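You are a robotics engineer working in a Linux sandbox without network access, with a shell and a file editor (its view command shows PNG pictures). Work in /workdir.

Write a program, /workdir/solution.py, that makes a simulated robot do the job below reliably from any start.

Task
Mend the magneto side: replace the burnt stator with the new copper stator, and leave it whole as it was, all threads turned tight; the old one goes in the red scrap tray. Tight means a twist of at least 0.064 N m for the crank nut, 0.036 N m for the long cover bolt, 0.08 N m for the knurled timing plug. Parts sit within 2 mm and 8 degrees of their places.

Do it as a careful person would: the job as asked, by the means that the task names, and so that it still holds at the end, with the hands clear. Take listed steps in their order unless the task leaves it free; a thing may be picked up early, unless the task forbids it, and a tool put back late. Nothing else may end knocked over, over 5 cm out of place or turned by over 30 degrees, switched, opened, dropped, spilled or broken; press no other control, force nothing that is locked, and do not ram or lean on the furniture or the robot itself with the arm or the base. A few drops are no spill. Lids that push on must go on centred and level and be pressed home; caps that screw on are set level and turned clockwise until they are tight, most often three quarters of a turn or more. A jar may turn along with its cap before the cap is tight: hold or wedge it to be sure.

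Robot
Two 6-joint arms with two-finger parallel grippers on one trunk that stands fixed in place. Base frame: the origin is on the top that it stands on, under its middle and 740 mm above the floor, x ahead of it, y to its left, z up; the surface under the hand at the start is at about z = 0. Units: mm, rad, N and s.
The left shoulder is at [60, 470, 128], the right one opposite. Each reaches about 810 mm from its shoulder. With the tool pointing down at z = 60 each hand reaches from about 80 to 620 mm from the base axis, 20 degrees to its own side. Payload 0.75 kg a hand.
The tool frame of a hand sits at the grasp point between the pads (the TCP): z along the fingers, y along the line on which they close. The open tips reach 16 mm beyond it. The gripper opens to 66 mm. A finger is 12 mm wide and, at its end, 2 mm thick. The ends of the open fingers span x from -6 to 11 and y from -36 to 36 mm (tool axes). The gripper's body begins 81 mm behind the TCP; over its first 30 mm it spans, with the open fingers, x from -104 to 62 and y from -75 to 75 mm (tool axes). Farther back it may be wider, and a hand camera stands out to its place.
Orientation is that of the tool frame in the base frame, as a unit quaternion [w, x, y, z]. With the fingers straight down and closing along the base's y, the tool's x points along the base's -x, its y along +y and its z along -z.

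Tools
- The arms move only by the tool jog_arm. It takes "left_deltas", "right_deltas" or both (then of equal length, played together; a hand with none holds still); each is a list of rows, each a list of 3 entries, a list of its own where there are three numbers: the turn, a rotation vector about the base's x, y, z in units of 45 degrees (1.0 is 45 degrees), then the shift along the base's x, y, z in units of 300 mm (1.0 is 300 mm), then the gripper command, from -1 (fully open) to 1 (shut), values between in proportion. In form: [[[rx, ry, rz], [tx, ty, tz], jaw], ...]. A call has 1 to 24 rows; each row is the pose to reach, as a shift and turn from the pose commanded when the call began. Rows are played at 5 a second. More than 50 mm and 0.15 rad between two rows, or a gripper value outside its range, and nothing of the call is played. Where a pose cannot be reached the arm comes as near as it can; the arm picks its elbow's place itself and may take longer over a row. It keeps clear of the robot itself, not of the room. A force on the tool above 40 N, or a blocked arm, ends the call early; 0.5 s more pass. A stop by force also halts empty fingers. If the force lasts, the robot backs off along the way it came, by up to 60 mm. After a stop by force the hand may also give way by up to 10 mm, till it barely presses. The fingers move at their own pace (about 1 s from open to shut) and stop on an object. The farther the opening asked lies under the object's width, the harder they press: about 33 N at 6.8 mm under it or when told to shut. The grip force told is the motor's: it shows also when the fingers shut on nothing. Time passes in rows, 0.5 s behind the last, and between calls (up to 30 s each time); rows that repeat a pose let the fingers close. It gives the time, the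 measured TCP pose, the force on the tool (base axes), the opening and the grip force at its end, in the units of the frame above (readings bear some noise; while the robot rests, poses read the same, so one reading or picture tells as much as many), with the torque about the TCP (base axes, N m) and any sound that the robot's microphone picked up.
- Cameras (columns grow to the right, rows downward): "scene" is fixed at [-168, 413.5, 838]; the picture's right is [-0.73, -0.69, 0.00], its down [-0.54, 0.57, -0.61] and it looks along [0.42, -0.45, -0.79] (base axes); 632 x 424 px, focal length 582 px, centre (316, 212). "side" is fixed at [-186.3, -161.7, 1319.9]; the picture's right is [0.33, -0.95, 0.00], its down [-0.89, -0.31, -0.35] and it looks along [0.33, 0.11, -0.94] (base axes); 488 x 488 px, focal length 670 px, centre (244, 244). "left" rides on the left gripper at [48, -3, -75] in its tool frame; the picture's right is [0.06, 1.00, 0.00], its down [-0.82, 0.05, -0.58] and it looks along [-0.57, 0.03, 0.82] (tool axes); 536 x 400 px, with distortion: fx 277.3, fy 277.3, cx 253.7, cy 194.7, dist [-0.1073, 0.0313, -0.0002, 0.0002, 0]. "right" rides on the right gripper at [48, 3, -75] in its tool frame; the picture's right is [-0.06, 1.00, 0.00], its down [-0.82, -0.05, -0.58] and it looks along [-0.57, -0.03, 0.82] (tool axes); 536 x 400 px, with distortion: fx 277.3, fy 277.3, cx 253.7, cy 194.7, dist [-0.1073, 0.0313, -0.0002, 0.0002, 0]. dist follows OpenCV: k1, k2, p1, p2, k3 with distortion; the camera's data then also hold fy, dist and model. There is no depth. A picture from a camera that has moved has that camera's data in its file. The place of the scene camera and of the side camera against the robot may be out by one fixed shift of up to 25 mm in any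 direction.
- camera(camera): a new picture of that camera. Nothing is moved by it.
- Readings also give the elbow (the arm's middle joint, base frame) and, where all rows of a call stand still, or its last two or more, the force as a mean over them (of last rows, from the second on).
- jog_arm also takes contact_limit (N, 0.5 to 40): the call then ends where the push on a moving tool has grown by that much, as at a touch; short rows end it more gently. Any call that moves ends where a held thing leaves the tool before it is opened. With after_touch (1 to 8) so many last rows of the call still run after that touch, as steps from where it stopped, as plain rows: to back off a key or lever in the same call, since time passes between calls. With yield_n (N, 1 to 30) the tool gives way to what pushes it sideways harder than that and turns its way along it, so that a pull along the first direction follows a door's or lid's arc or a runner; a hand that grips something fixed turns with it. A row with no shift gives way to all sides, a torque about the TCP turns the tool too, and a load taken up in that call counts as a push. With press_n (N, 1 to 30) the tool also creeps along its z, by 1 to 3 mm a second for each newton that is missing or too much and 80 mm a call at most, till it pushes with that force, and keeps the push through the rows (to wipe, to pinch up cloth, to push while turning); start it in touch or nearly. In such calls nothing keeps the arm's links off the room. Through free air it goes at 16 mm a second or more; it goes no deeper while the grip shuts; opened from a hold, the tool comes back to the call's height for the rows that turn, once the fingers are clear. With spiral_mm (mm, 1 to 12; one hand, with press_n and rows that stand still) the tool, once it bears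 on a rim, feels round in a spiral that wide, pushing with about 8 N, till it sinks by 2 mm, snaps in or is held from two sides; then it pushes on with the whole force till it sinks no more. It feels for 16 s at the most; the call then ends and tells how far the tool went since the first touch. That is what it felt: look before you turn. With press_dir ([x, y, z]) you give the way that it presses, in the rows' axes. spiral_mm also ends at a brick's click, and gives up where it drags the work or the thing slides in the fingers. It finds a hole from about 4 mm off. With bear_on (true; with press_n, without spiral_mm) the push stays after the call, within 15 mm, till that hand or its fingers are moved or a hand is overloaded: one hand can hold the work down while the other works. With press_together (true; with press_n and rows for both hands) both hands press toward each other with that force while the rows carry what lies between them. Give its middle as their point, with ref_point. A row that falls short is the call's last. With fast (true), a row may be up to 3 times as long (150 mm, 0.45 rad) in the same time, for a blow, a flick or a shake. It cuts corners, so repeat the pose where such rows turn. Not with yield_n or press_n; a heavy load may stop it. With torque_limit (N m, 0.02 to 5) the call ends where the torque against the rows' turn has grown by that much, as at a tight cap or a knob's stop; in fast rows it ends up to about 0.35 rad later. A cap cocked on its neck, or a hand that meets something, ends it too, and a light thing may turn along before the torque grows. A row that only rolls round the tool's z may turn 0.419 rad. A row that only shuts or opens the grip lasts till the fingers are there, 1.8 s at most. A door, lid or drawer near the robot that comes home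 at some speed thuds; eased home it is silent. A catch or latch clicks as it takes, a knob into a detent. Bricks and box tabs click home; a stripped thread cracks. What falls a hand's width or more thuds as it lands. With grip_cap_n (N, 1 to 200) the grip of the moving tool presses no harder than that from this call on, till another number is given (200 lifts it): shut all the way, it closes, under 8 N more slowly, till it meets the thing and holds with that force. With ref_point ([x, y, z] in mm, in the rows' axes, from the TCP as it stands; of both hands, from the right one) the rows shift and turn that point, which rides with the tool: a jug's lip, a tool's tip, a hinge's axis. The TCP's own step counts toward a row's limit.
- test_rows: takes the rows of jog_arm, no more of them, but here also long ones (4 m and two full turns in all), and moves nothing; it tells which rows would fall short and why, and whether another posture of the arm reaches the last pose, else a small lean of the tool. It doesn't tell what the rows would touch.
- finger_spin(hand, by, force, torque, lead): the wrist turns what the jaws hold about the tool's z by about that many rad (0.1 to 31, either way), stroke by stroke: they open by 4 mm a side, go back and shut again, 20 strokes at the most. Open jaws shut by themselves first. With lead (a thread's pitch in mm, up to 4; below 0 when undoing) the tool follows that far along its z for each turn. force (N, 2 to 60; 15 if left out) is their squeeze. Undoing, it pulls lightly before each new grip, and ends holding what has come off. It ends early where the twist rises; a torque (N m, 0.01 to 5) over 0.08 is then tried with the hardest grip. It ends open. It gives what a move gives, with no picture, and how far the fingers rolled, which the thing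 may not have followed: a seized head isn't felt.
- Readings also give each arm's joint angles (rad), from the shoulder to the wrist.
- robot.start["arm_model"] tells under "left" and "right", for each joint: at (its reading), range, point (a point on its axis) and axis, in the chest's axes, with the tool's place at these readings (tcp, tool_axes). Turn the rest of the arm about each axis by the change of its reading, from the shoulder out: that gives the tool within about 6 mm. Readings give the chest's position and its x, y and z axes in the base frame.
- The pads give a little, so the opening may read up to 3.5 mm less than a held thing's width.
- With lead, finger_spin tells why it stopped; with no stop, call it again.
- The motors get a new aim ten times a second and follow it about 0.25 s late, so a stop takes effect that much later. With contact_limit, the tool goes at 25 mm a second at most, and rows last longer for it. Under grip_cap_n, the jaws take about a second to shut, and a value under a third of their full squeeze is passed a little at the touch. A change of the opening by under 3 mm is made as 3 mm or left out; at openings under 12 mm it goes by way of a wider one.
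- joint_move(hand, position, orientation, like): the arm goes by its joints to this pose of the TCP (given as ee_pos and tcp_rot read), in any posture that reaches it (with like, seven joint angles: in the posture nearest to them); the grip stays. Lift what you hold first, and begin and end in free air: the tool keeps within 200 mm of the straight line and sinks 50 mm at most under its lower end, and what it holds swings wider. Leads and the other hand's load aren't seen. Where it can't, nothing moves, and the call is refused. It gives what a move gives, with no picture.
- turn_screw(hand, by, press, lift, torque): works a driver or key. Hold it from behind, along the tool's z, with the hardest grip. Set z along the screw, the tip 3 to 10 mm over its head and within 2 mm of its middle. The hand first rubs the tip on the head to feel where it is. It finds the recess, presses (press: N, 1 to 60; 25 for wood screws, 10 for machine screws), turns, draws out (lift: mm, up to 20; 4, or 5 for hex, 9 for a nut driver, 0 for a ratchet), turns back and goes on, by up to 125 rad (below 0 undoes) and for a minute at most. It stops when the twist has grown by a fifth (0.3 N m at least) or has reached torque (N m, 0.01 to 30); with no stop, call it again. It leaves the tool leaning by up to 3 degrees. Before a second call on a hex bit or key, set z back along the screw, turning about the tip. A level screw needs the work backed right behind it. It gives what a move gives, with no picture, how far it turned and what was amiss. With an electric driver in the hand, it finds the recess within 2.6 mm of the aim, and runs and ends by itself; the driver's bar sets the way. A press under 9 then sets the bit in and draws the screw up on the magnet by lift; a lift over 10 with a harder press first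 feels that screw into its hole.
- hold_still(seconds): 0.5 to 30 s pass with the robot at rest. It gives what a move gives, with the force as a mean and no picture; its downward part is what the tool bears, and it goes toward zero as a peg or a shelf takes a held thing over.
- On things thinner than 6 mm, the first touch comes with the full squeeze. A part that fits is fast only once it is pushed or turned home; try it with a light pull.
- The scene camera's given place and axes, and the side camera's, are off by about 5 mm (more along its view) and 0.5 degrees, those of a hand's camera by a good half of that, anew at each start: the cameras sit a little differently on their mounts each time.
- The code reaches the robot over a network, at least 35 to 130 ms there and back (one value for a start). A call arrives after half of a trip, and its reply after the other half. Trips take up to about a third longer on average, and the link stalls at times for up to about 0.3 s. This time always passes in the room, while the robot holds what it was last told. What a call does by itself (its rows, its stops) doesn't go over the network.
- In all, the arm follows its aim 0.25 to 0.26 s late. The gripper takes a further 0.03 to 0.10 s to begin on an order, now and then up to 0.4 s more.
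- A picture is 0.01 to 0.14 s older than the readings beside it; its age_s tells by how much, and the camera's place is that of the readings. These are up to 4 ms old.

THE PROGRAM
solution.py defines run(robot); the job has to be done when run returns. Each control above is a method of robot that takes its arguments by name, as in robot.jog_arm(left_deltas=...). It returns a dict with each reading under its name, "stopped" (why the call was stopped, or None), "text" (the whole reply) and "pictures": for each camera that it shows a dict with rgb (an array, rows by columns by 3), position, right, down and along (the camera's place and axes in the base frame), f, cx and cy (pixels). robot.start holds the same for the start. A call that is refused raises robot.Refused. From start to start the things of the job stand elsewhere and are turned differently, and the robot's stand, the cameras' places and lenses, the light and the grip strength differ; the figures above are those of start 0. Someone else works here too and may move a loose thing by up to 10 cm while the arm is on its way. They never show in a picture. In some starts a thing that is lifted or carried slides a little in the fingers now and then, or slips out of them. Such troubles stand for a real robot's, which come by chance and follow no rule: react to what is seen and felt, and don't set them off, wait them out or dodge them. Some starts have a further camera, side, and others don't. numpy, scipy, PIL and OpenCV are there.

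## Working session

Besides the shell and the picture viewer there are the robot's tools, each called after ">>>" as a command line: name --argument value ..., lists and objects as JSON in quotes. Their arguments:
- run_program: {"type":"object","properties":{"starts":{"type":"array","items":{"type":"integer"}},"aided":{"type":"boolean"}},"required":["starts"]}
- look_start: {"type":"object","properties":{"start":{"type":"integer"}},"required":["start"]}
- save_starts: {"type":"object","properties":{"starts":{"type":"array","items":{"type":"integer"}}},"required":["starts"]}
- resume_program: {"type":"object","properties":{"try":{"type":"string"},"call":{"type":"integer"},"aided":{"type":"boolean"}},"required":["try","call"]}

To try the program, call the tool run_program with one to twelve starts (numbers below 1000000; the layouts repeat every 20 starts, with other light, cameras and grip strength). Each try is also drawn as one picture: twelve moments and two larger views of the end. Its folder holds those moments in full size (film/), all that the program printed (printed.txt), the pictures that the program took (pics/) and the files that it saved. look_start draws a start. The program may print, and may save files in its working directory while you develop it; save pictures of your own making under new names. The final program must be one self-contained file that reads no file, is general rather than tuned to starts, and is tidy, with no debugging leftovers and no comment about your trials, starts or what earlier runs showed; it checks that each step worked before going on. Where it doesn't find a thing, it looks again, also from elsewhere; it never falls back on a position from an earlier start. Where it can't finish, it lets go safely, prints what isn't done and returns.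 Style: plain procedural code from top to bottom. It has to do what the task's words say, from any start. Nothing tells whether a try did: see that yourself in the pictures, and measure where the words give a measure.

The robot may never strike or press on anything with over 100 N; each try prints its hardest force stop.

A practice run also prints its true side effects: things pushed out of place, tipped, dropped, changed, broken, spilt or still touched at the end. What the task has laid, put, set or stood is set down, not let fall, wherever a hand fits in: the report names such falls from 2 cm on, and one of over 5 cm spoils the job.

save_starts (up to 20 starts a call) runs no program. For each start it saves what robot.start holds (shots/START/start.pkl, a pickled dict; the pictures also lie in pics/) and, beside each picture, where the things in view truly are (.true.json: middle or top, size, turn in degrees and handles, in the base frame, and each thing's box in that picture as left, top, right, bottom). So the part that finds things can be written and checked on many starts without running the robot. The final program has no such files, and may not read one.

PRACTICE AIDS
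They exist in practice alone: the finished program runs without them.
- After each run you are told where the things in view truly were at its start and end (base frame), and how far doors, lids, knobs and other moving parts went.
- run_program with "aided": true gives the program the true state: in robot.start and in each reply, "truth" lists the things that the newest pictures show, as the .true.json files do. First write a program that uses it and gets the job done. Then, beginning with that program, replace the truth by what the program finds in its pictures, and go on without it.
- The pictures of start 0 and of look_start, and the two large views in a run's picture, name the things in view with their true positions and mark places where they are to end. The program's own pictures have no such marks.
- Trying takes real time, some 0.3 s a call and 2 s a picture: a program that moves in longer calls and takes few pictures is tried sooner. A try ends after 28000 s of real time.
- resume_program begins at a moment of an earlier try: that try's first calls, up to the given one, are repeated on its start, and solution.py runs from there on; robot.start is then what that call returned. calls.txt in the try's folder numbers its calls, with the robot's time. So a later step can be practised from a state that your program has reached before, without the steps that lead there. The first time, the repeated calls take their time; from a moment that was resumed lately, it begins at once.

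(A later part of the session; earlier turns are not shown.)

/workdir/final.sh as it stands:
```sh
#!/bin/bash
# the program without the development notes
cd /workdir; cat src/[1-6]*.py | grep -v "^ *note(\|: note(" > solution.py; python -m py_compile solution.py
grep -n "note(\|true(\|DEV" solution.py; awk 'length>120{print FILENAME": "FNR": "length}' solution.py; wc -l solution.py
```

```bash
cd /workdir; ./final.sh; cp solution.py /tmp/final_096.py; rm -rf /tmp/src_096; cp -r src /tmp/src_096; python -m pyflakes solution.py 2>&1 | head; diff /tmp/final_085.py solution.py | head -150
```

```text
1965 solution.py
python3.13: No module named pyflakes
328c328
<     for _ in range(12):
---
>     for moves_left in range(12, -1, -1):
332a333,334
>         if not moves_left:
>             return span(miss) < 1.5 * within
350d351
<     return span(miss) < 1.5 * within
367c368,371
<     """Step down until something bears the tool, at most this far below p. Gives the height above p."""
---
>     """Step down until something bears the tool, at most this far below p. Gives the height above p.
> 
>     Friction also holds the tool back for a step or two, so the weaker the upward force, the more it has to lag.
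>     """
372c376,377
<         if reply['stopped'] or pose(arm)[0][2] > z + step * (0.5 if reply[arm.name + '_force'][2] > 12 else 1):
---
>         force = reply[arm.name + '_force'][2]
>         if reply['stopped'] or pose(arm)[0][2] > z + step * (0.5 if force > 12 else 1 if force > 0 else 2):
755a761
>     """The washer is known from both sides, since it may roll and stop on its edge."""
757,758c763,765
<     edges = [far_side(rim(12.4, 2.4, 36, metal), eye), near_side(rim(12.4, 0.3, 36, metal), eye),
<              far_side(rim(5.4, 0.3, 20, hole), eye), near_side(rim(5.4, 2.4, 20, hole), eye)]
---
>     front, back = (2.4, 0.3) if eye[2] > 0 else (0.3, 2.4)
>     edges = [far_side(rim(12.4, front, 36, metal), eye), near_side(rim(12.4, back, 36, metal), eye),
>              far_side(rim(5.4, back, 20, hole), eye), near_side(rim(5.4, front, 20, hole), eye)]
1097c1104
<     grips, lean_weight: the ways to take it, and how much a leaning hand counts against one.
---
>     grips, lean_weight, skew_weight: the ways to take it, and how much a hand that leans or stands askew counts.
1102,1103c1109,1110
<                  care=1.5, least_share=0.6, mark=None, lean_weight=150, pace=12, R=np.eye(3), t=facts['seat'],
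<                  mounted=True, placed=False, fallen=False, grip=None, failed=[])
---
>                  care=1.5, least_share=0.6, mark=None, lean_weight=150, skew_weight=0, pace=12, R=np.eye(3),
>                  t=facts['seat'], mounted=True, placed=False, fallen=False, grip=None, failed=[])
1117c1124
<                         yaws=[0.0], falls=attitudes((6, 14, 22)), mark=loose_heads_outline,
---
>                         yaws=[0.0], falls=attitudes((6, 14, 22)), mark=loose_heads_outline, skew_weight=4,
1123c1130
<                          yaws=[0.0], falls=attitudes((5, 27)), least_share=0.45,
---
>                          yaws=[0.0], falls=attitudes((5, 27, 90)), least_share=0.45,
1252c1259
<     """The places where new overviews differ most from the first ones, other than by the work done since."""
---
>     """The places where new overviews differ most from the kept ones, other than by the work done since."""
1336c1343
<                 + lean_weight * (1 + grip.R[2, 2]) + 3 * np.tanh(failures))
---
>                 + lean_weight * (1 + grip.R[2, 2]) + part.skew_weight * grip.R[1, 0] ** 2 + 3 * np.tanh(failures))
1343c1350
<     return part.name == 'crank nut' and part.R[2, 2] < 0.7
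---
>     return part.small and part.R[2, 2] < 0.7
1346,1350c1353,1358
< def righting_grips(nut):
<     """Grips on the flange of a tumbled nut. They lean, if there is room, against the turn that will right it."""
<     hinges = np.arange(0, 360, 30) if nut.R[2, 2] < -0.85 else np.array([heading(nut.R[:, 2]) / DEG - 90])
<     return [Record(R=nut.R.T @ grip.R, p=grip.p @ nut.R) for turned, lean in zip((0, 180), FULL_LEANS)
<             for grip in grips(3 * nut.R[:, 2], (3, 0, 10), hinges + turned, (0, lean / 2, lean))]
---
> def righting_grips(part):
>     """Grips across the rim of a tumbled part. They lean, if there is room, against the turn that will right it."""
>     R = part.R
>     hinges = np.arange(0, 360, 30) if R[2, 2] < -0.85 else np.array([heading(R[:, 2]) / DEG - 90])
>     return [Record(R=R.T @ grip.R, p=grip.p @ R) for turned, lean in zip((0, 180), FULL_LEANS)
>             for grip in grips(min(part.top / 2, 3) * R[:, 2], (3, 0, 10), hinges + turned, (0, lean / 2, lean))]
1476,1479c1484,1487
< def turn_over(arm, nut):
<     """Set a tumbled nut down turned as far toward upright as the hand can lean."""
<     axes = max((DOWN @ turn([0, lean * DEG, 0]) @ nut.grip.R.T for lean in FULL_LEANS), key=lambda R: R[2, 2])
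<     place = nut.spot + hang(nut, axes) * UP
---
> def turn_over(arm, part):
>     """Set a tumbled part down turned as far toward upright as the hand can lean."""
>     axes = max((DOWN @ turn([0, lean * DEG, 0]) @ part.grip.R.T for lean in FULL_LEANS), key=lambda R: R[2, 2])
>     place = part.spot + hang(part, axes) * UP
1481c1489
<                              key=lambda R: awkwardness(arm, nut, *tool_at(nut.grip, R, place))))
---
>                              key=lambda R: awkwardness(arm, part, *tool_at(part.grip, R, place))))
1633c1641,1644
<     """Undo a thread, out by so much already, until a light pull shows that it is free. Ends holding the head."""
---
>     """Undo a thread, out by so much already, until a light pull shows that it is free.
> 
>     Ends holding the head, and gives the tool's pose from before the pull.
>     """
1644c1655
<             z = pose(arm)[0][2]
---
>             p, R = pose(arm)
1646,1647c1657,1658
<             if pose(arm)[0][2] > z + 4.5 and kind.widths[0] < arm.width:
<                 return
---
>             if pose(arm)[0][2] > p[2] + 4.5 and kind.widths[0] < arm.width:
>                 return p, R
1749c1760
<     """The loose bolts stay in their sleeves in the cover."""
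---
>     """The loose bolts stay in their sleeves. Each is set back on its thread, since it may jump out if let fall."""
1752,1753c1763
<         unscrew(arm, BOLT, bolt, undone)
<         rise(arm, -4.5)
---
>         go(arm, *unscrew(arm, BOLT, bolt, undone), within=0.5, height_within=0.8)
1844a1855
>     world.overviews = take_overviews()
1884c1895,1898
<     """The cover slides down its dowels by itself: held fast, it would fight its bolts as they enter their threads."""
---
>     """The cover slides down its dowels by itself: held fast, it would fight its bolts as they enter their threads.
> 
>     It is centred finely first, since a bolt that meets the rim of its thread may jump out of its sleeve.
>     """
1888a1903,1905
>         for _ in range(4):
>             if settle(arm, *tool_at(cover.grip, np.eye(3), cover.seat + [0.35, 0, 0], 12.5), 0.4, 1.5):
>                 break
```

>>> run_program --starts '[2060,2061,2062,2063,2064,2065,2066,2067,2068,2069]'

```text
start 2060: the program ran to its end; ended at 1663 s after 977 calls; force stops 0; side effects: none; picture: runs/096_start2060/film.png
truly, at the start (base frame, mm): small sprocket middle [270.0, -72.0, 69.0], turned -90.0 degrees; domed magneto cover middle [244.0, 69.0, 94.0], turned -90.0 degrees; neutral switch middle [200.0, -65.0, 64.0], turned -90.0 degrees; copper stator middle [178.0, -263.0, 8.0], turned -18.0 degrees; sprocket collar middle [270.0, -72.0, 81.0], turned -90.0 degrees; long cover bolt middle [316.0, 22.0, 88.0], turned -90.0 degrees; long cover bolt middle [242.0, 140.0, 88.0], turned -90.0 degrees; long cover bolt middle [177.0, 18.0, 88.0], turned -90.0 degrees; knurled timing plug middle [245.0, 60.0, 130.0], turned -90.0 degrees; mag scrap top [314.0, 249.0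, 4.0], turned -108.0 degrees; red scrap tray middle [314.0, 249.0, 11.0], turned -108.0 degrees; leaflet middle [530.0, -85.0, 133.0], turned -80.0 degrees
truly, at the end (base frame, mm): small sprocket middle [270.0, -72.0, 69.0], turned -90.0 degrees; domed magneto cover middle [245.0, 68.0, 94.0], turned -90.0 degrees; neutral switch middle [200.0, -65.0, 64.0], turned -90.0 degrees; copper stator middle [245.0, 60.0, 66.0], turned -90.0 degrees; sprocket collar middle [270.0, -72.0, 81.0], turned -90.0 degrees; long cover bolt middle [316.0, 22.0, 88.0], turned 72.0 degrees; long cover bolt middle [242.0, 140.0, 88.0], turned 81.0 degrees; long cover bolt middle [177.0, 18.0, 88.0], turned 86.0 degrees; knurled timing plug middle [246.0, 60.0, 130.0], turned -90.0 degrees; burnt stator middle [311.0, 242.0, 12.0], turned -91.0 degrees; mag scrap top [314.0, 249.0, 4.0], turned -108.0 degrees; red scrap tray middle [314.0, 249.0, 11.0], turned -108.0 degrees
Trying again, because the washer left the fingers.
The stator is replaced and the engine is whole again.

start 2061: the program ran to its end; ended at 1561 s after 957 calls; force stops 0; side effects: none; picture: runs/096_start2061/film.png
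truly, at the start (base frame, mm): small sprocket middle [270.0, -72.0, 69.0], turned -90.0 degrees; domed magneto cover middle [244.0, 69.0, 94.0], turned -90.0 degrees; neutral switch middle [200.0, -65.0, 64.0], turned -90.0 degrees; copper stator middle [101.0, -218.0, 8.0], turned -178.0 degrees; sprocket collar middle [270.0, -72.0, 81.0], turned -90.0 degrees; long cover bolt middle [316.0, 22.0, 88.0], turned -90.0 degrees; long cover bolt middle [242.0, 140.0, 88.0], turned -90.0 degrees; long cover bolt middle [177.0, 18.0, 88.0], turned -90.0 degrees; knurled timing plug middle [245.0, 60.0, 130.0], turned -90.0 degrees; mag scrap top [315.0, 306.0, 4.0], turned -82.0 degrees; leaflet middle [475.0, -77.0, 133.0], turned -83.0 degrees; red scrap tray middle [315.0, 306.0, 11.0], turned -82.0 degrees
truly, at the end (base frame, mm): small sprocket middle [270.0, -72.0, 69.0], turned -90.0 degrees; domed magneto cover middle [245.0, 69.0, 94.0], turned -90.0 degrees; neutral switch middle [200.0, -65.0, 64.0], turned -90.0 degrees; copper stator middle [245.0, 60.0, 66.0], turned -90.0 degrees; sprocket collar middle [270.0, -72.0, 81.0], turned -90.0 degrees; long cover bolt middle [316.0, 22.0, 88.0], turned 86.0 degrees; long cover bolt middle [242.0, 140.0, 88.0], turned 87.0 degrees; long cover bolt middle [177.0, 18.0, 88.0], turned 76.0 degrees; knurled timing plug middle [245.0, 60.0, 130.0], turned -90.0 degrees; burnt stator middle [322.0, 306.0, 12.0], turned -90.0 degrees; mag scrap top [315.0, 306.0, 4.0], turned -82.0 degrees; red scrap tray middle [315.0, 306.0, 11.0], turned -82.0 degrees
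The stator is replaced and the engine is whole again.

start 2062: the program ran to its end; ended at 1828 s after 1089 calls; force stops 0; side effects: none; picture: runs/096_start2062/film.png
truly, at the start (base frame, mm): small sprocket middle [220.0, -122.0, 69.0], turned -90.0 degrees; domed magneto cover middle [194.0, 19.0, 94.0], turned -90.0 degrees; neutral switch middle [150.0, -115.0, 64.0], turned -90.0 degrees; copper stator middle [107.0, -226.0, 8.0], turned 70.0 degrees; sprocket collar middle [220.0, -122.0, 81.0], turned -90.0 degrees; long cover bolt middle [266.0, -28.0, 88.0], turned -90.0 degrees; long cover bolt middle [192.0, 90.0, 88.0], turned -90.0 degrees; long cover bolt middle [127.0, -32.0, 88.0], turned -90.0 degrees; knurled timing plug middle [195.0, 10.0, 130.0], turned -90.0 degrees; mag scrap top [226.0, 229.0, 4.0], turned -86.0 degrees; leaflet middle [446.0, -118.0, 133.0], turned -87.0 degrees; red scrap tray middle [226.0, 229.0, 11.0], turned -86.0 degrees
truly, at the end (base frame, mm): small sprocket middle [220.0, -122.0, 69.0], turned -90.0 degrees; domed magneto cover middle [193.0, 18.0, 94.0], turned -90.0 degrees; neutral switch middle [150.0, -115.0, 64.0], turned -90.0 degrees; copper stator middle [195.0, 10.0, 66.0], turned -90.0 degrees; sprocket collar middle [220.0, -122.0, 81.0], turned -90.0 degrees; long cover bolt middle [266.0, -28.0, 88.0], turned 94.0 degrees; long cover bolt middle [192.0, 90.0, 88.0], turned 52.0 degrees; long cover bolt middle [127.0, -32.0, 88.0], turned -26.0 degrees; knurled timing plug middle [194.0, 10.0, 130.0], turned -90.0 degrees; burnt stator middle [230.0, 226.0, 12.0], turned -92.0 degrees; mag scrap top [226.0, 228.0, 4.0], turned -86.0 degrees; red scrap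 tray middle [226.0, 228.0, 11.0], turned -86.0 degrees
The stator is replaced and the engine is whole again.

start 2063: the program ran to its end; ended at 1576 s after 932 calls; force stops 0; side effects: none; picture: runs/096_start2063/film.png
truly, at the start (base frame, mm): small sprocket middle [270.0, -172.0, 69.0], turned -90.0 degrees; domed magneto cover middle [244.0, -31.0, 94.0], turned -90.0 degrees; neutral switch middle [200.0, -165.0, 64.0], turned -90.0 degrees; copper stator middle [112.0, -219.0, 8.0], turned -3.0 degrees; sprocket collar middle [270.0, -172.0, 81.0], turned -90.0 degrees; long cover bolt middle [316.0, -77.0, 88.0], turned -90.0 degrees; long cover bolt middle [242.0, 40.0, 88.0], turned -90.0 degrees; long cover bolt middle [177.0, -82.0, 88.0], turned -90.0 degrees; knurled timing plug middle [245.0, -40.0, 130.0], turned -90.0 degrees; mag scrap top [278.0, 171.0, 4.0], turned -60.0 degrees; red scrap tray middle [278.0, 171.0, 11.0], turned -60.0 degrees; leaflet middle [545.0, -41.0, 133.0], turned -84.0 degrees
truly, at the end (base frame, mm): small sprocket middle [270.0, -172.0, 69.0], turned -90.0 degrees; domed magneto cover middle [245.0, -32.0, 94.0], turned -90.0 degrees; neutral switch middle [200.0, -165.0, 64.0], turned -90.0 degrees; copper stator middle [245.0, -40.0, 66.0], turned -90.0 degrees; sprocket collar middle [270.0, -172.0, 81.0], turned -90.0 degrees; long cover bolt middle [316.0, -77.0, 88.0], turned 86.0 degrees; long cover bolt middle [242.0, 40.0, 88.0], turned 58.0 degrees; long cover bolt middle [177.0, -82.0, 88.0], turned 104.0 degrees; knurled timing plug middle [246.0, -40.0, 130.0], turned -90.0 degrees; burnt stator middle [279.0, 170.0, 12.0], turned -90.0 degrees; mag scrap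 top [278.0, 171.0, 4.0], turned -60.0 degrees; red scrap tray middle [278.0, 171.0, 11.0], turned -60.0 degrees
The stator is replaced and the engine is whole again.

start 2064: the program ran to its end; ended at 1602 s after 962 calls; force stops 0; side effects: none; picture: runs/096_start2064/film.png
truly, at the start (base frame, mm): small sprocket middle [220.0, -72.0, 69.0], turned -90.0 degrees; domed magneto cover middle [194.0, 69.0, 94.0], turned -90.0 degrees; neutral switch middle [150.0, -65.0, 64.0], turned -90.0 degrees; copper stator middle [178.0, -201.0, 8.0], turned 177.0 degrees; sprocket collar middle [220.0, -72.0, 81.0], turned -90.0 degrees; long cover bolt middle [266.0, 23.0, 88.0], turned -90.0 degrees; long cover bolt middle [192.0, 140.0, 88.0], turned -90.0 degrees; long cover bolt middle [127.0, 18.0, 88.0], turned -90.0 degrees; knurled timing plug middle [195.0, 60.0, 130.0], turned -90.0 degrees; mag scrap top [188.0, 295.0, 4.0], turned -95.0 degrees; leaflet middle [489.0, 123.0, 133.0], turned -86.0 degrees; red scrap tray middle [188.0, 295.0, 11.0], turned -95.0 degrees
truly, at the end (base frame, mm): small sprocket middle [220.0, -72.0, 69.0], turned -90.0 degrees; domed magneto cover middle [194.0, 68.0, 94.0], turned -90.0 degrees; neutral switch middle [150.0, -65.0, 64.0], turned -90.0 degrees; copper stator middle [195.0, 60.0, 66.0], turned -90.0 degrees; sprocket collar middle [220.0, -72.0, 81.0], turned -90.0 degrees; long cover bolt middle [266.0, 23.0, 88.0], turned 64.0 degrees; long cover bolt middle [192.0, 140.0, 88.0], turned 64.0 degrees; long cover bolt middle [127.0, 18.0, 88.0], turned -65.0 degrees; knurled timing plug middle [195.0, 59.0, 130.0], turned -90.0 degrees; burnt stator middle [190.0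, 297.0, 12.0], turned -89.0 degrees; mag scrap top [188.0, 295.0, 4.0], turned -95.0 degrees; red scrap tray middle [188.0, 295.0, 11.0], turned -95.0 degrees
The stator is replaced and the engine is whole again.

start 2065: the program ran to its end; ended at 1579 s after 930 calls; force stops 0; side effects: none; picture: runs/096_start2065/film.png
truly, at the start (base frame, mm): small sprocket middle [270.0, -72.0, 69.0], turned -90.0 degrees; domed magneto cover middle [244.0, 69.0, 94.0], turned -90.0 degrees; neutral switch middle [200.0, -65.0, 64.0], turned -90.0 degrees; copper stator middle [102.0, -146.0, 8.0], turned 169.0 degrees; sprocket collar middle [270.0, -72.0, 81.0], turned -90.0 degrees; long cover bolt middle [316.0, 22.0, 88.0], turned -90.0 degrees; long cover bolt middle [242.0, 140.0, 88.0], turned -90.0 degrees; long cover bolt middle [177.0, 18.0, 88.0], turned -90.0 degrees; knurled timing plug middle [245.0, 60.0, 130.0], turned -90.0 degrees; mag scrap top [214.0, 325.0, 4.0], turned -75.0 degrees; leaflet middle [459.0, 62.0, 133.0], turned -93.0 degrees; red scrap tray middle [214.0, 325.0, 11.0], turned -75.0 degrees
truly, at the end (base frame, mm): small sprocket middle [270.0, -72.0, 69.0], turned -90.0 degrees; domed magneto cover middle [244.0, 69.0, 94.0], turned -90.0 degrees; neutral switch middle [200.0, -65.0, 64.0], turned -90.0 degrees; copper stator middle [245.0, 60.0, 66.0], turned -90.0 degrees; sprocket collar middle [270.0, -72.0, 81.0], turned -90.0 degrees; long cover bolt middle [316.0, 22.0, 88.0], turned 86.0 degrees; long cover bolt middle [242.0, 140.0, 88.0], turned 80.0 degrees; long cover bolt middle [177.0, 18.0, 88.0], turned 70.0 degrees; knurled timing plug middle [245.0, 60.0, 130.0], turned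 -90.0 degrees; burnt stator middle [215.0, 326.0, 12.0], turned -90.0 degrees; mag scrap top [214.0, 325.0, 4.0], turned -75.0 degrees; red scrap tray middle [214.0, 325.0, 11.0], turned -75.0 degrees
The stator is replaced and the engine is whole again.

start 2066: the program ran to its end; ended at 1661 s after 970 calls; force stops 0; side effects: none; picture: runs/096_start2066/film.png
truly, at the start (base frame, mm): small sprocket middle [270.0, -172.0, 69.0], turned -90.0 degrees; domed magneto cover middle [244.0, -31.0, 94.0], turned -90.0 degrees; neutral switch middle [200.0, -165.0, 64.0], turned -90.0 degrees; copper stator middle [34.0, -192.0, 8.0], turned -62.0 degrees; sprocket collar middle [270.0, -172.0, 81.0], turned -90.0 degrees; long cover bolt middle [316.0, -78.0, 88.0], turned -90.0 degrees; long cover bolt middle [242.0, 40.0, 88.0], turned -90.0 degrees; long cover bolt middle [177.0, -82.0, 88.0], turned -90.0 degrees; knurled timing plug middle [245.0, -40.0, 130.0], turned -90.0 degrees; mag scrap top [177.0, 214.0, 4.0], turned -87.0 degrees; leaflet middle [492.0, -195.0, 133.0], turned -93.0 degrees; red scrap tray middle [177.0, 214.0, 11.0], turned -87.0 degrees
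truly, at the end (base frame, mm): small sprocket middle [270.0, -172.0, 69.0], turned -90.0 degrees; domed magneto cover middle [245.0, -31.0, 94.0], turned -90.0 degrees; neutral switch middle [200.0, -165.0, 64.0], turned -90.0 degrees; copper stator middle [245.0, -40.0, 66.0], turned -90.0 degrees; sprocket collar middle [270.0, -172.0, 81.0], turned -90.0 degrees; long cover bolt middle [316.0, -78.0, 88.0], turned 79.0 degrees; long cover bolt middle [242.0, 40.0, 88.0], turned 83.0 degrees; long cover bolt middle [177.0, -82.0, 88.0], turned 97.0 degrees; knurled timing plug middle [246.0, -40.0, 130.0], turned -90.0 degrees; burnt stator middle [177.0, 216.0, 12.0], turned -90.0 degrees; mag scrap top [177.0, 214.0, 4.0], turned -87.0 degrees; leaflet middle [492.0, -195.0, 133.0], turned -93.0 degrees; red scrap tray middle [177.0, 214.0, 11.0], turned -87.0 degrees
The stator is replaced and the engine is whole again.

start 2067: the program ran to its end; ended at 1585 s after 965 calls; force stops 0; side effects: none; picture: runs/096_start2067/film.png
truly, at the start (base frame, mm): small sprocket middle [220.0, -172.0, 69.0], turned -90.0 degrees; domed magneto cover middle [194.0, -31.0, 94.0], turned -90.0 degrees; neutral switch middle [150.0, -165.0, 64.0], turned -90.0 degrees; copper stator middle [25.0, -202.0, 8.0], turned -13.0 degrees; sprocket collar middle [220.0, -172.0, 81.0], turned -90.0 degrees; long cover bolt middle [266.0, -78.0, 88.0], turned -90.0 degrees; long cover bolt middle [192.0, 40.0, 88.0], turned -90.0 degrees; long cover bolt middle [127.0, -82.0, 88.0], turned -90.0 degrees; knurled timing plug middle [195.0, -40.0, 130.0], turned -90.0 degrees; mag scrap top [225.0, 133.0, 4.0], turned -171.0 degrees; leaflet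 middle [494.0, -103.0, 133.0], turned -91.0 degrees
truly, at the end (base frame, mm): small sprocket middle [220.0, -172.0, 69.0], turned -90.0 degrees; domed magneto cover middle [195.0, -31.0, 94.0], turned -90.0 degrees; neutral switch middle [150.0, -165.0, 64.0], turned -90.0 degrees; copper stator middle [195.0, -40.0, 66.0], turned -90.0 degrees; sprocket collar middle [220.0, -172.0, 81.0], turned -90.0 degrees; long cover bolt middle [266.0, -78.0, 88.0], turned 34.0 degrees; long cover bolt middle [192.0, 40.0, 88.0], turned 70.0 degrees; long cover bolt middle [127.0, -82.0, 88.0], turned 113.0 degrees; knurled timing plug middle [196.0, -40.0, 130.0], turned -90.0 degrees; burnt stator middle [224.0, 135.0, 12.0], turned -90.0 degrees; mag scrap top [225.0, 133.0, 4.0], turned -171.0 degrees
Trying again, because the flywheel does not go into its place as it is held.
The stator is replaced and the engine is whole again.

start 2068: the program ran to its end; ended at 1630 s after 968 calls; force stops 0; side effects: none; picture: runs/096_start2068/film.png
truly, at the start (base frame, mm): small sprocket middle [270.0, -72.0, 69.0], turned -90.0 degrees; domed magneto cover middle [244.0, 69.0, 94.0], turned -90.0 degrees; neutral switch middle [200.0, -65.0, 64.0], turned -90.0 degrees; copper stator middle [159.0, -247.0, 8.0], turned 62.0 degrees; sprocket collar middle [270.0, -72.0, 81.0], turned -90.0 degrees; long cover bolt middle [316.0, 22.0, 88.0], turned -90.0 degrees; long cover bolt middle [242.0, 140.0, 88.0], turned -90.0 degrees; long cover bolt middle [177.0, 18.0, 88.0], turned -90.0 degrees; knurled timing plug middle [245.0, 60.0, 130.0], turned -90.0 degrees; mag scrap top [311.0, 272.0, 4.0], turned -89.0 degrees; red scrap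 tray middle [311.0, 272.0, 11.0], turned -89.0 degrees; leaflet middle [498.0, -1.0, 133.0], turned -90.0 degrees
truly, at the end (base frame, mm): small sprocket middle [270.0, -72.0, 69.0], turned -90.0 degrees; domed magneto cover middle [244.0, 69.0, 94.0], turned -90.0 degrees; neutral switch middle [200.0, -65.0, 64.0], turned -90.0 degrees; copper stator middle [245.0, 60.0, 66.0], turned -90.0 degrees; sprocket collar middle [270.0, -72.0, 81.0], turned -90.0 degrees; long cover bolt middle [316.0, 22.0, 88.0], turned 80.0 degrees; long cover bolt middle [242.0, 140.0, 88.0], turned 84.0 degrees; long cover bolt middle [177.0, 18.0, 88.0], turned 73.0 degrees; knurled timing plug middle [245.0, 60.0, 130.0], turned -90.0 degrees; burnt stator middle [315.0, 271.0, 12.0], turned -88.0 degrees; mag scrap top [311.0, 272.0, 4.0], turned -89.0 degrees; red scrap tray middle [311.0, 272.0, 11.0], turned -89.0 degrees
The stator is replaced and the engine is whole again.

start 2069: the program ran to its end; ended at 1577 s after 941 calls; force stops 0; side effects: none; picture: runs/096_start2069/film.png
truly, at the start (base frame, mm): small sprocket middle [220.0, -72.0, 69.0], turned -90.0 degrees; domed magneto cover middle [194.0, 69.0, 94.0], turned -90.0 degrees; neutral switch middle [150.0, -65.0, 64.0], turned -90.0 degrees; copper stator middle [34.0, -246.0, 8.0], turned -89.0 degrees; sprocket collar middle [220.0, -72.0, 81.0], turned -90.0 degrees; long cover bolt middle [266.0, 23.0, 88.0], turned -90.0 degrees; long cover bolt middle [192.0, 140.0, 88.0], turned -90.0 degrees; long cover bolt middle [127.0, 18.0, 88.0], turned -90.0 degrees; knurled timing plug middle [195.0, 60.0, 130.0], turned -90.0 degrees; mag scrap top [151.0, 307.0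, 4.0], turned -79.0 degrees; leaflet middle [463.0, 25.0, 133.0], turned -83.0 degrees; red scrap tray middle [151.0, 307.0, 11.0], turned -79.0 degrees
truly, at the end (base frame, mm): small sprocket middle [220.0, -72.0, 69.0], turned -90.0 degrees; domed magneto cover middle [194.0, 69.0, 94.0], turned -90.0 degrees; neutral switch middle [150.0, -65.0, 64.0], turned -90.0 degrees; copper stator middle [195.0, 60.0, 66.0], turned -90.0 degrees; sprocket collar middle [220.0, -72.0, 81.0], turned -90.0 degrees; long cover bolt middle [266.0, 23.0, 88.0], turned 82.0 degrees; long cover bolt middle [192.0, 140.0, 88.0], turned 78.0 degrees; long cover bolt middle [127.0, 18.0, 88.0], turned -67.0 degrees; knurled timing plug middle [195.0, 60.0, 130.0], turned -90.0 degrees; burnt stator middle [156.0, 302.0, 12.0], turned -90.0 degrees; mag scrap top [151.0, 307.0, 4.0], turned -79.0 degrees; red scrap tray middle [151.0, 307.0, 11.0], turned -79.0 degrees
The stator is replaced and the engine is whole again.
```

```bash
cd /workdir; ls runs/096_start2060/film | head -20; grep -B14 "LOST the crank nut does" runs/094_start607/log.txt | cut -c1-190; grep -B8 "LOST the copper" runs/094_start608/log.txt | cut -c1-190
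```

```text
00_0s.png
01_54s.png
02_104s.png
03_152s.png
04_246s.png
05_384s.png
06_595s.png
07_776s.png
08_955s.png
09_1116s.png
10_1375s.png
11_1663s.png
[632 1009]  over crank nut [ -1.95  -1.37 132.92] T[0, 0, 116] y-133 t0
[635 1012]  rests crank nut 3.2 [ -2.04  -1.58 127.31] T[0, 0, 110] y-133 t0
[653 1040]  over crank nut [ -1.43  -2.   132.92] T[1, 0, 116] y-133 t0
[656 1043]  rests crank nut 3.3 [ -2.    -1.87 127.35] T[0, 0, 110] y-133 t0
[661 1053]  over crank nut [ -0.51  -1.81 132.78] T[1, 0, 116] y-133 t0
[664 1056]  rests crank nut 3.3 [ -2.04  -1.78 127.41] T[0, 0, 110] y-132 t0
[668 1065]  over crank nut [ -1.43  -1.09 132.94] T[1, 1, 116] y-133 t0
[671 1068]  rests crank nut 3.3 [ -1.45  -1.02 127.37] T[0, 0, 110] y-133 t0
[675 1077]  over crank nut [ -3.17  -1.67 132.28] T[-2, -1, 115] y-133 t0
[678 1080]  rests crank nut 3.2 [ -1.62  -1.13 127.32] T[0, 0, 110] y-133 t0
[682 1089]  over crank nut [ -1.71  -2.87 133.07] T[0, -2, 116] y-133 t0
[685 1093]  rests crank nut 3.3 [ -1.62  -1.29 127.35] T[0, 0, 110] y-133 t0
[687 1099] lifted crank nut [ -1.08  -0.33 140.91] T[0, 1, 124] y-133 t0
[695 1112] down crank nut 3.2 T[-245, -95, 6] y120 t0
[698 1116] LOST the crank nut does not go into its place as it is held [-247.63  -91.57   52.86] T[-245, -95, 6] y120 t0
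[462 773]  grip [-0.17 -0.   -0.98] 91 0.0
[465 779]  again [0.73 0.36 0.44] 151.8 t 0 0.64 0.64
[468 781]  again [0.51 0.26 0.05] 151.2 t 0 0.68 0.67
[470 788] shut copper stator 57.7 [ -75.45 -306.35   21.15] T[-86, -306, 8] y151 t0
[471 788]  hold copper stator [-0.48  0.79  0.16] [ 0.   -0.01  0.73] 0.68 0.6 T[-86, -306, 8] y151 t0
[476 798]  hold copper stator [ 0.81 -0.52 -0.53] [0.44 5.07 0.56] 0.41 0.36 T[-1, 2, 125] y0 t8
[476 798] lifted copper stator [ -3.64  -3.71 138.12] T[-1, 2, 125] y0 t8
[483 809] down copper stator 2.8 T[-89, -303, 9] y1 t2
[486 813] LOST the copper stator does not go into its place as it is held [ -83.68 -311.     54.08] T[-89, -303, 8] y1 t0
```

View /workdir/runs/096_start2067/film.png

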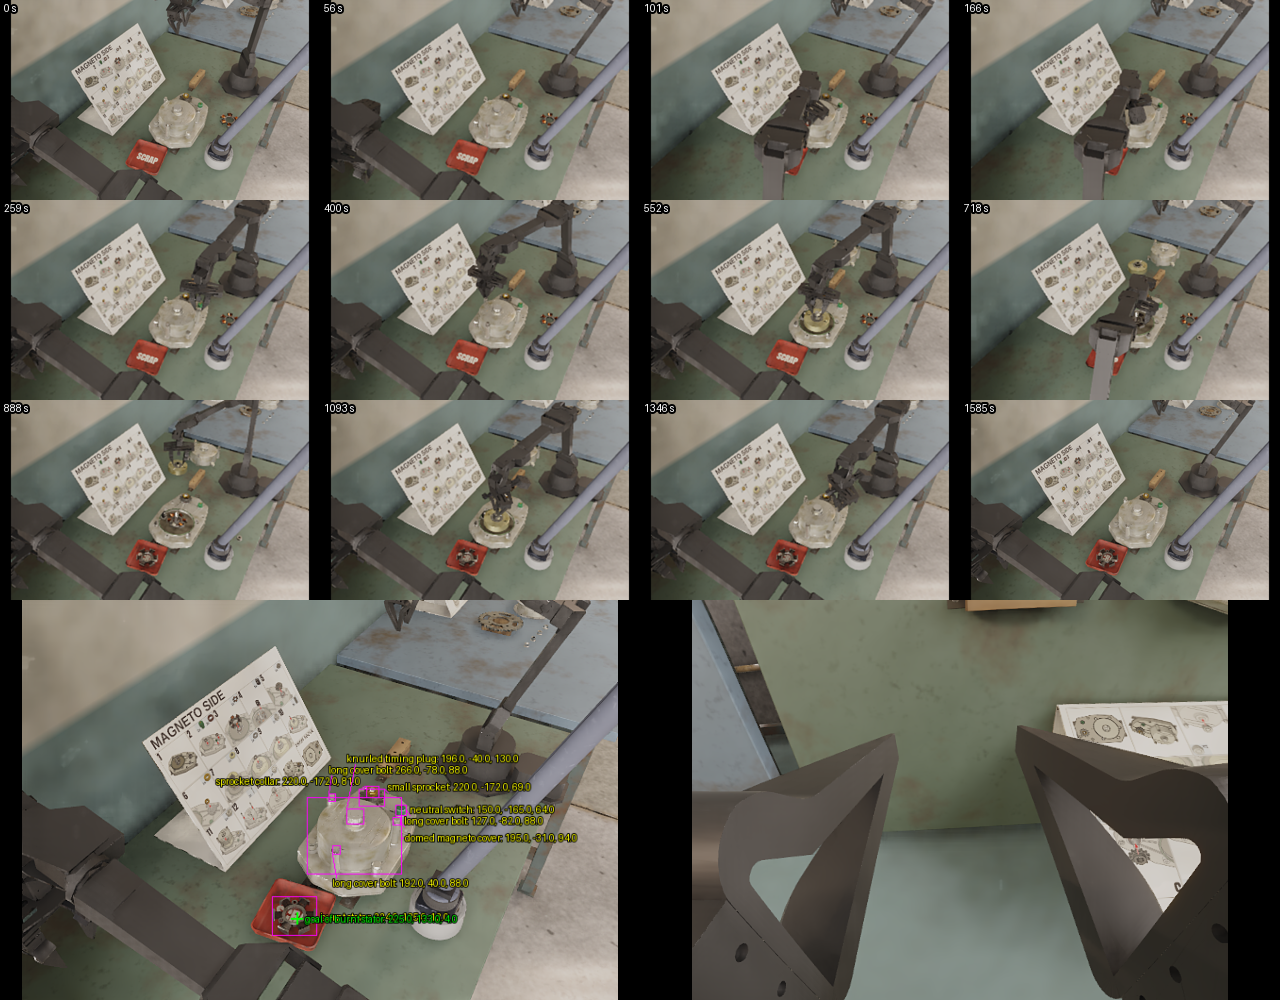

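```bash
cd /workdir; cat src/45_bench.py; sed -n 255,371p src/30_vision.py
```

```text
# ---------------------------------------------------------------- the bench, and ways across it

CELL, CELLS = 5, 150
GRID = level_grid(np.zeros(2), CELLS, CELL, 0)
CRANK = np.zeros(3)
FIXED_POSTS = CASE_POSTS + OPEN_POSTS[1:] + [(*at, 6, 50, 70) for at in DOWELS]
WORK_AREA = (GRID[..., 0] < 410) & (np.abs(GRID[..., 1] + 40) < 620)
FROM_ENGINE = np.float32(np.maximum(beyond_case(GRID), 0))


def distance_from(mask):
    return cv2.distanceTransform((~mask).astype(np.uint8), cv2.DIST_L2, 5) * CELL


def around(middle):
    """The distance of each cell of the map from a place."""
    return span((GRID - middle).T).T


def off_way(point, end):
    """How far a point lies beside the straight way from the crank to an end. Either may be the whole map."""
    share = np.clip((point * end * FLAT).sum(-1) / ((end * end * FLAT).sum(-1) + 1), 0, 1)
    return span((point - share[..., None] * end).T).T


def on_map(values, points):
    return sample(values, points[..., 1::-1] / CELL + CELLS)


def map_bench(views):
    """Map how far each place lies from any thing (room) and from tall things (headroom)."""
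    tint = sum(view.tint * view.weight[..., None] for view in views)
    weight = sum(view.weight for view in views) + 1e-9
    red, blue = cv2.GaussianBlur(tint / weight[..., None], (0, 0), 1).transpose(2, 0, 1)
    grey = (blue + 0.25 * red > 0.06) & (red < 0.45) | (weight < 1e-3)
    bases = np.any([around(shoulder(arm)) < 110 for arm in world.arms], 0)
    ahead = (GRID - pole()) @ world.axes[0] > 40
    large = distance_from(~(grey & ahead & (FROM_ENGINE > 20))) > 45
    tall = (distance_from(large) < 46) | bases | (around(pole()) < POLE_RADIUS) | ~WORK_AREA
    world.stains, world.headroom = cv2.GaussianBlur(red, (0, 0), 4), distance_from(tall)
    world.room = distance_from(grey | (red - 0.5 * blue > 0.24) | (FROM_ENGINE < 10) | tall)


def crowding(p, R, part):
    """How much the hand is hemmed in at this pose by things other than the part: 0 when it is well clear."""
    points = np.vstack([finger_corners(p, R, part.opening), body_corners(p + 30 * R[:, 2], R)])
    z = points[:, 2]
    posts = [(*other.t[:2], radius, 0, other.t[2] + top) for other in other_parts(part)
             if other.placed or other.mounted for radius, top in other.tiers]
    gaps = [np.maximum(span((points - [x, y, 0]).T) - radius, z - top) for x, y, radius, _, top in posts + FIXED_POSTS]
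    gaps += [np.maximum(beyond_case(points), z - 45), np.maximum(np.abs(span(points.T) - 70) - 3, z - 60)]
    unknown = np.maximum(on_map(world.room, points), z - 55)
    return (ramp(np.min(gaps + [unknown], 0), 6, -6).sum() / 2 + 3 * ramp(np.array(gaps), 1, -3).sum()
            + 4 * ramp(on_map(world.headroom, points).min(), 30, 0))


def plan_spots(arm, parts, ways):
    """Places for these parts in turn: near the engine, with room for the hand and away from where others pass."""
    margin = np.minimum(world.headroom - 105, 480 - around(shoulder(arm)))
    long_way = 0.03 * around(CRANK) + 10 * ramp(off_way(world.tray, GRID), 150, 80)
    drawbacks = 20 * np.maximum(world.stains, 0) + 5 * ramp(world.room, 110, 40)
    plan = Record(arm=arm, spots=[], merit=-0.05 * reach(arm, CRANK))
    for part in parts:
        fits = np.minimum(margin, world.room - max(part.radius + 10, 40))
        merit = -drawbacks - long_way * part.care
        for other, spot in plan.spots:
            apart = max(other.radius + part.radius + 25, other.radius + 50, part.radius + 50)
            fits = np.minimum(fits, around(spot) - apart)
            merit -= 0.15 * other.top * ramp(off_way(spot, GRID), other.radius + 60, other.radius)
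            merit -= 8 * (abs(other.top - part.top) > 50) * ramp(around(spot), apart + 70, apart)
        for end in ways + [spot for _, spot in plan.spots]:
            merit -= 0.15 * part.top * ramp(off_way(GRID, end), part.radius + 60, part.radius)
        merit += np.minimum(fits, 15) + 2 * np.minimum(fits, 0)
        best = np.unravel_index(merit.argmax(), merit.shape)
        plan.spots.append((part, GRID[best]))
        plan.merit += merit[best] if fits[best] > -12 else -np.inf
    return plan


def choose_spots(parts, ways):
    """Settle which arm works at the crank and where it puts the parts that are to go back."""
    arms = [arm for arm in world.arms if reach(arm, CRANK) < 505 or arm is nearest_arm(CRANK)]
    plans = [plan_spots(arm, order, ways) for arm in arms for order in permutations(parts)]
    plan = max(plans, key=lambda plan: plan.merit)
    if plan.merit == -np.inf:
        raise Stuck('there is no room on the bench for the parts')
    world.arm = plan.arm
    for part, spot in plan.spots:
        part.spot = spot
    note('spots', plan.arm.name, plan.merit, *[f'{part.name} {spot[:2]}' for part, spot in plan.spots])


def detour(arm, start, end):
    """The places to pass between two places so as to keep away from tall things: none or one."""
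    def cost(*places):
        legs = [(on_map(world.headroom, np.linspace(a, b, 20)), span(b - a)) for a, b in zip(places, places[1:])]
        return sum(length * np.mean(1 + (np.maximum(125 - gaps, 0) / 15) ** 2) for gaps, length in legs)

    limit = max(reach(arm, start), reach(arm, end))
    vias = level_grid((start + end) / 2, 4, 40, end[2]).reshape(-1, 3)
    ways = [[]] + [[via] for via in vias if 200 < reach(arm, via) < limit]
    return min(ways, key=lambda way: cost(start, *way, end) + 60 * len(way))


def hang(part, R):
    """How far a part that is so turned reaches below its origin."""
    return part.radius * span(R[:, 2]) + part.top * max(-R[2, 2], 0)


def clear_height(part, R):
    """The height at which a tool that is so turned carries the part over all low things."""
    axes = R @ part.grip.R.T
    return 118 + max(part.overhang + hang(part, axes) + axes[2] @ part.grip.p, 16)


def travel(arm, p, R):
    """Rise above all low things, cross over to a pose and come down to it. Ends where something is in the way."""
    for other in world.arms:
        if other is not arm:
            park(other)
    here, axes = pose(arm)
    legs = [(p, R, 35)]
    if span(p - here) > 12:
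        z = max(clear_height(arm.held, axes), clear_height(arm.held, R)) if arm.held else 180
        start, above = (at * FLAT + max(z, at[2]) * UP for at in (here, p))
        rolled = readings_for(arm, p, R)[5]
        legs = ([(start, leaning(arm, start, axes), 25)] * int(here[2] < z - 3)
                + [(via, leaning(arm, via, upright(arm, via, rolled)), 35) for via in detour(arm, start, above)]
                + [(above, leaning(arm, above, R), 35)] * int(above[2] > p[2] + 10) + legs)
    for leg in legs:
        if glide(arm, *leg)['stopped']:
            break


def park(arm):
    if not arm.parked:
        p = shoulder(arm) + polar(240, 0, 320) @ world.axes
        here, axes = pose(arm)
        if here[2] < 170:
            glide(arm, here * FLAT + 180 * UP, leaning(arm, here * FLAT + 180 * UP, axes), 25)
        for via in detour(arm, pose(arm)[0], p) + [p]:
            glide(arm, via, leaning(arm, via, upright(arm, via)), 45)
        arm.parked = True


def look_at(arm, target, distance, angle, retreat):
    """A picture of a place from above. For want of room the hand gives way to the retreat, then to the engine."""
    for aim in (*np.linspace(target, retreat, 9), *np.linspace(retreat, CRANK, 12)):
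        for more in (0, 0.6, -0.6, 1.2, -1.2, 1.8, -1.8):
            p, R = view_pose(arm, aim, distance, np.clip(angle + more, -ROLL_END, ROLL_END))
            fits = on_map(world.headroom, body_corners(p, R)).min() > 10 and clears_pole(p, R)
            if fits and reach(arm, p) > 190 and stretch(arm, p, R) < 590:
                travel(arm, p, R)
                return shoot(arm)
    return shoot(arm)


        first, last = (np.clip((z - rows[:, 2]) / sight[:, 2], 0, 1) for z in (low, high))
        share = np.clip(-(off * sight[:, :2]).sum(1) / (sight[:, :2] ** 2).sum(1), first, last)
        rows = rows[(rows[:, 2] > high - 2) | (span((off + share[:, None] * sight[:, :2]).T) > radius)]
    return np.hsplit(rows, 4)


CASE = np.array([(-91.73, 55.82), (-93.71, -60.08), (-73.65, -149.88), (-19.83, -177.96), (61.73, -171.92),
                 (95.77, -60.16), (91.58, 61.77), (34.38, 99.97), (-30.09, 99.57)])
SWITCH, SPROCKET, COIL = (-45, -125), (25, -132), (58, 0)
DOWELS = [(-70.21, 40.44), (64.0, 49.68)]
CASE_POSTS = [(*SPROCKET, 28, 62, 72), (*SPROCKET, 14, 62, 84), (*SWITCH, 11, 52, 71)]
OPEN_POSTS = [(0, 0, 51, 56, 82), (0, 0, 15, 82, 110), (*COIL, 12, 50, 78)]
BOLTS = [polar(80, degrees) for degrees in (92, 212, 332)]
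LUGS = [polar(26.11, degrees) for degrees in (60, 180, 300)]
CASE_RIM = np.vstack([side([*a, 0], [*b, 0], 4) for a, b in zip(CASE, np.roll(CASE, -1, 0))])
ENGINE_PATCHES = [(CASE_RIM[:, :3] - 10 * CASE_RIM[:, 3:6] + 50 * UP, METAL, 2),
                  (CASE_RIM[:, :3] + 14 * CASE_RIM[:, 3:6] + 35 * UP, METAL, -2),
                  (circle(4, 72, 4, SWITCH), GREEN, 1), (circle(10, 85, 8, SPROCKET), YELLOW, 1)]


def beyond_case(points):
    """How far points lie outside the case's outline; below zero within it."""
    return (points @ CASE_RIM[:, 3:6].T - (CASE_RIM[:, :3] * CASE_RIM[:, 3:6]).sum(1)).max(-1)


def case_edges(eye):
    """The case shows its upper rim on the far side and its lower rim on the near side."""
    edges = [far_side(rim(9.61, 72.77, 16, (0, -1, 0), SWITCH), eye),
             far_side(rim(12.18, 86, 20, (0, 0, 1), SPROCKET), eye), rim(6.96, 86.9, 14, (0.3, 0, -1), SPROCKET)]
    edges += [rim(3.75, 53.9, 10, DARK, hole) for hole in ((-75.22, -85.03), (69.85, -98.28), (49.77, -160.24))]
    for a, b in zip(CASE, np.roll(CASE, -1, 0)):
        length = np.linalg.norm(b - a)
        along = (b - a) / length
        outward = np.array([along[1], -along[0]])
        toward = (eye[:2] - a) @ outward
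        if not -8 < toward < 25:
            z, out = (21.9, 1.49 * outward) if toward > 0 else (48.7, 0)
            edges.append(side([*(a + 7 * along + out), z], [*(b - 7 * along + out), z], int(length / 5), (0.3, 1, 0)))
    return edges


def closed_engine_outline(eye):
    edges = case_edges(eye) + [far_side(rim(68.96, 113.4, 60), eye), rim(14.68, 138.96, 24)]
    posts = [(0, 0, 70, 52, 110), (0, 0, 22, 117, 128), (0, 0, 16, 128, 139)]
    posts += [(*at, 10, 52, 75) for at in DOWELS] + [(*bolt[:2], 9, 52, 124) for bolt in BOLTS]
    return visible(edges + [rim(5.19, 124, 12, ANY, bolt) for bolt in BOLTS], eye, CASE_POSTS + posts)


def open_engine_outline(eye):
    edges = case_edges(eye) + [rim(71.26, 60.35, 60, (0, -1, 0)), rim(66.85, 60.35, 60, (0, 1, 0))]
    edges += [rim(3.25, 59.73, 10, DARK, bolt) for bolt in BOLTS] + [rim(3.32, 70.19, 10, DARK, at) for at in DOWELS]
    return visible(edges, eye, CASE_POSTS + OPEN_POSTS)


def cover_outline(eye):
    return visible([far_side(rim(68.96, 53.4, 60), eye), rim(14.68, 78.96, 24)], eye)


def loose_heads_outline(eye):
    return visible([rim(5.19, 73, 12, ANY, bolt) for bolt in BOLTS], eye)


def flywheel_outline(eye):
    edges = [rim(49.76, 24.72, 60, (0, 0, 1)), rim(24.02, 27.54, 30, (-0.3, 0, -1))]
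    edges += [rim(2.37, 27.96, 6, BRIGHT, polar(20.06, degrees)) for degrees in range(0, 360, 60)]
    for way in (-1, 1):
        edges += [rim(3.66, 24.72, 12, (-0.5, 0, -1), (way * 33.12, 0)),
                  side([way * 2.13, -31, 24.72], [way * 2.13, -46, 24.72], 12, (0.3, 0, -1), (way, 0, 0))]
    return visible(edges, eye, [(0, 0, 15, 28, 38), (0, 0, 6, 38, 54)])


def lugs_outline(eye):
    return visible([rim(4.68, 12.1, 16, ANY, lug) for lug in LUGS], eye)


def stator_outline(eye):
    edges = [rim(16.45, 11.12, 24), rim(21.89, 11.12, 30)] + [rim(4.68, 12.1, 10, ANY, lug) for lug in LUGS]
    for degrees in range(30, 360, 60):
        R = spin(degrees * DEG)
        for way, radius in ((1, 39.28), (-1, 35.99)):
            edges += [side(R @ [radius, -way * 9, 12.74], R @ [radius, way * 9, 12.74], 7, BRIGHT),
                      side(R @ [25, way * 7.42, 7.83], R @ [34, way * 7.42, 7.83], 4, ANY, R @ [0, way, 0])]
    return visible(edges, eye)


def nut_outline(eye):
    """The nut is known from all sides, since it tumbles if it falls."""
    corners, flange, above = circle(9.94, 11.1, 6), rim(10.65, 0.8, 30), eye[2] / np.linalg.norm(eye)
    hexagon = np.vstack([side(a, b, 5) for a, b in zip(corners, np.roll(corners, -1, 0))])
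    edges = [hexagon if above > 0.1 else near_side(hexagon, eye, -0.4 * above),
             flange if above < -0.1 else near_side(flange, eye)]
    if abs(above) > 0.3:
        edges.append(rim(5.32, 11.1 * (above > 0), 20, DARK))
    if abs(above) < 0.7:
        edges += [near_side(side(at, at - 8 * UP, 5, ANY, at * FLAT / 10), eye, -0.3) for at in corners]
    return visible(edges, eye)


def washer_outline(eye):
    """The washer is known from both sides, since it may roll and stop on its edge."""
    metal, hole = (0.1, 1, -0.6), (-0.1, -1, 0.6)
    front, back = (2.4, 0.3) if eye[2] > 0 else (0.3, 2.4)
    edges = [far_side(rim(12.4, front, 36, metal), eye), near_side(rim(12.4, back, 36, metal), eye),
             far_side(rim(5.4, back, 20, hole), eye), near_side(rim(5.4, front, 20, hole), eye)]
    return visible(edges, eye)


def finger_outline(width):
    edges = []
    for way in (-1, 1):
        inner, outer, along_inner, along_outer = finger_edges(way, width)
        edges += [side(outer + 2 * along_outer, outer + 18 * along_outer, 10, DARK, UP),
                  side(inner + [1, 0, 0], inner + [9, 0, 0], 6, DARK, (0, -way, 0)),
                  side(inner + 2 * along_inner, inner + 25 * along_inner, 10, DARK, (0, -way, 0))]
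    return lambda eye: visible(edges, eye)
```

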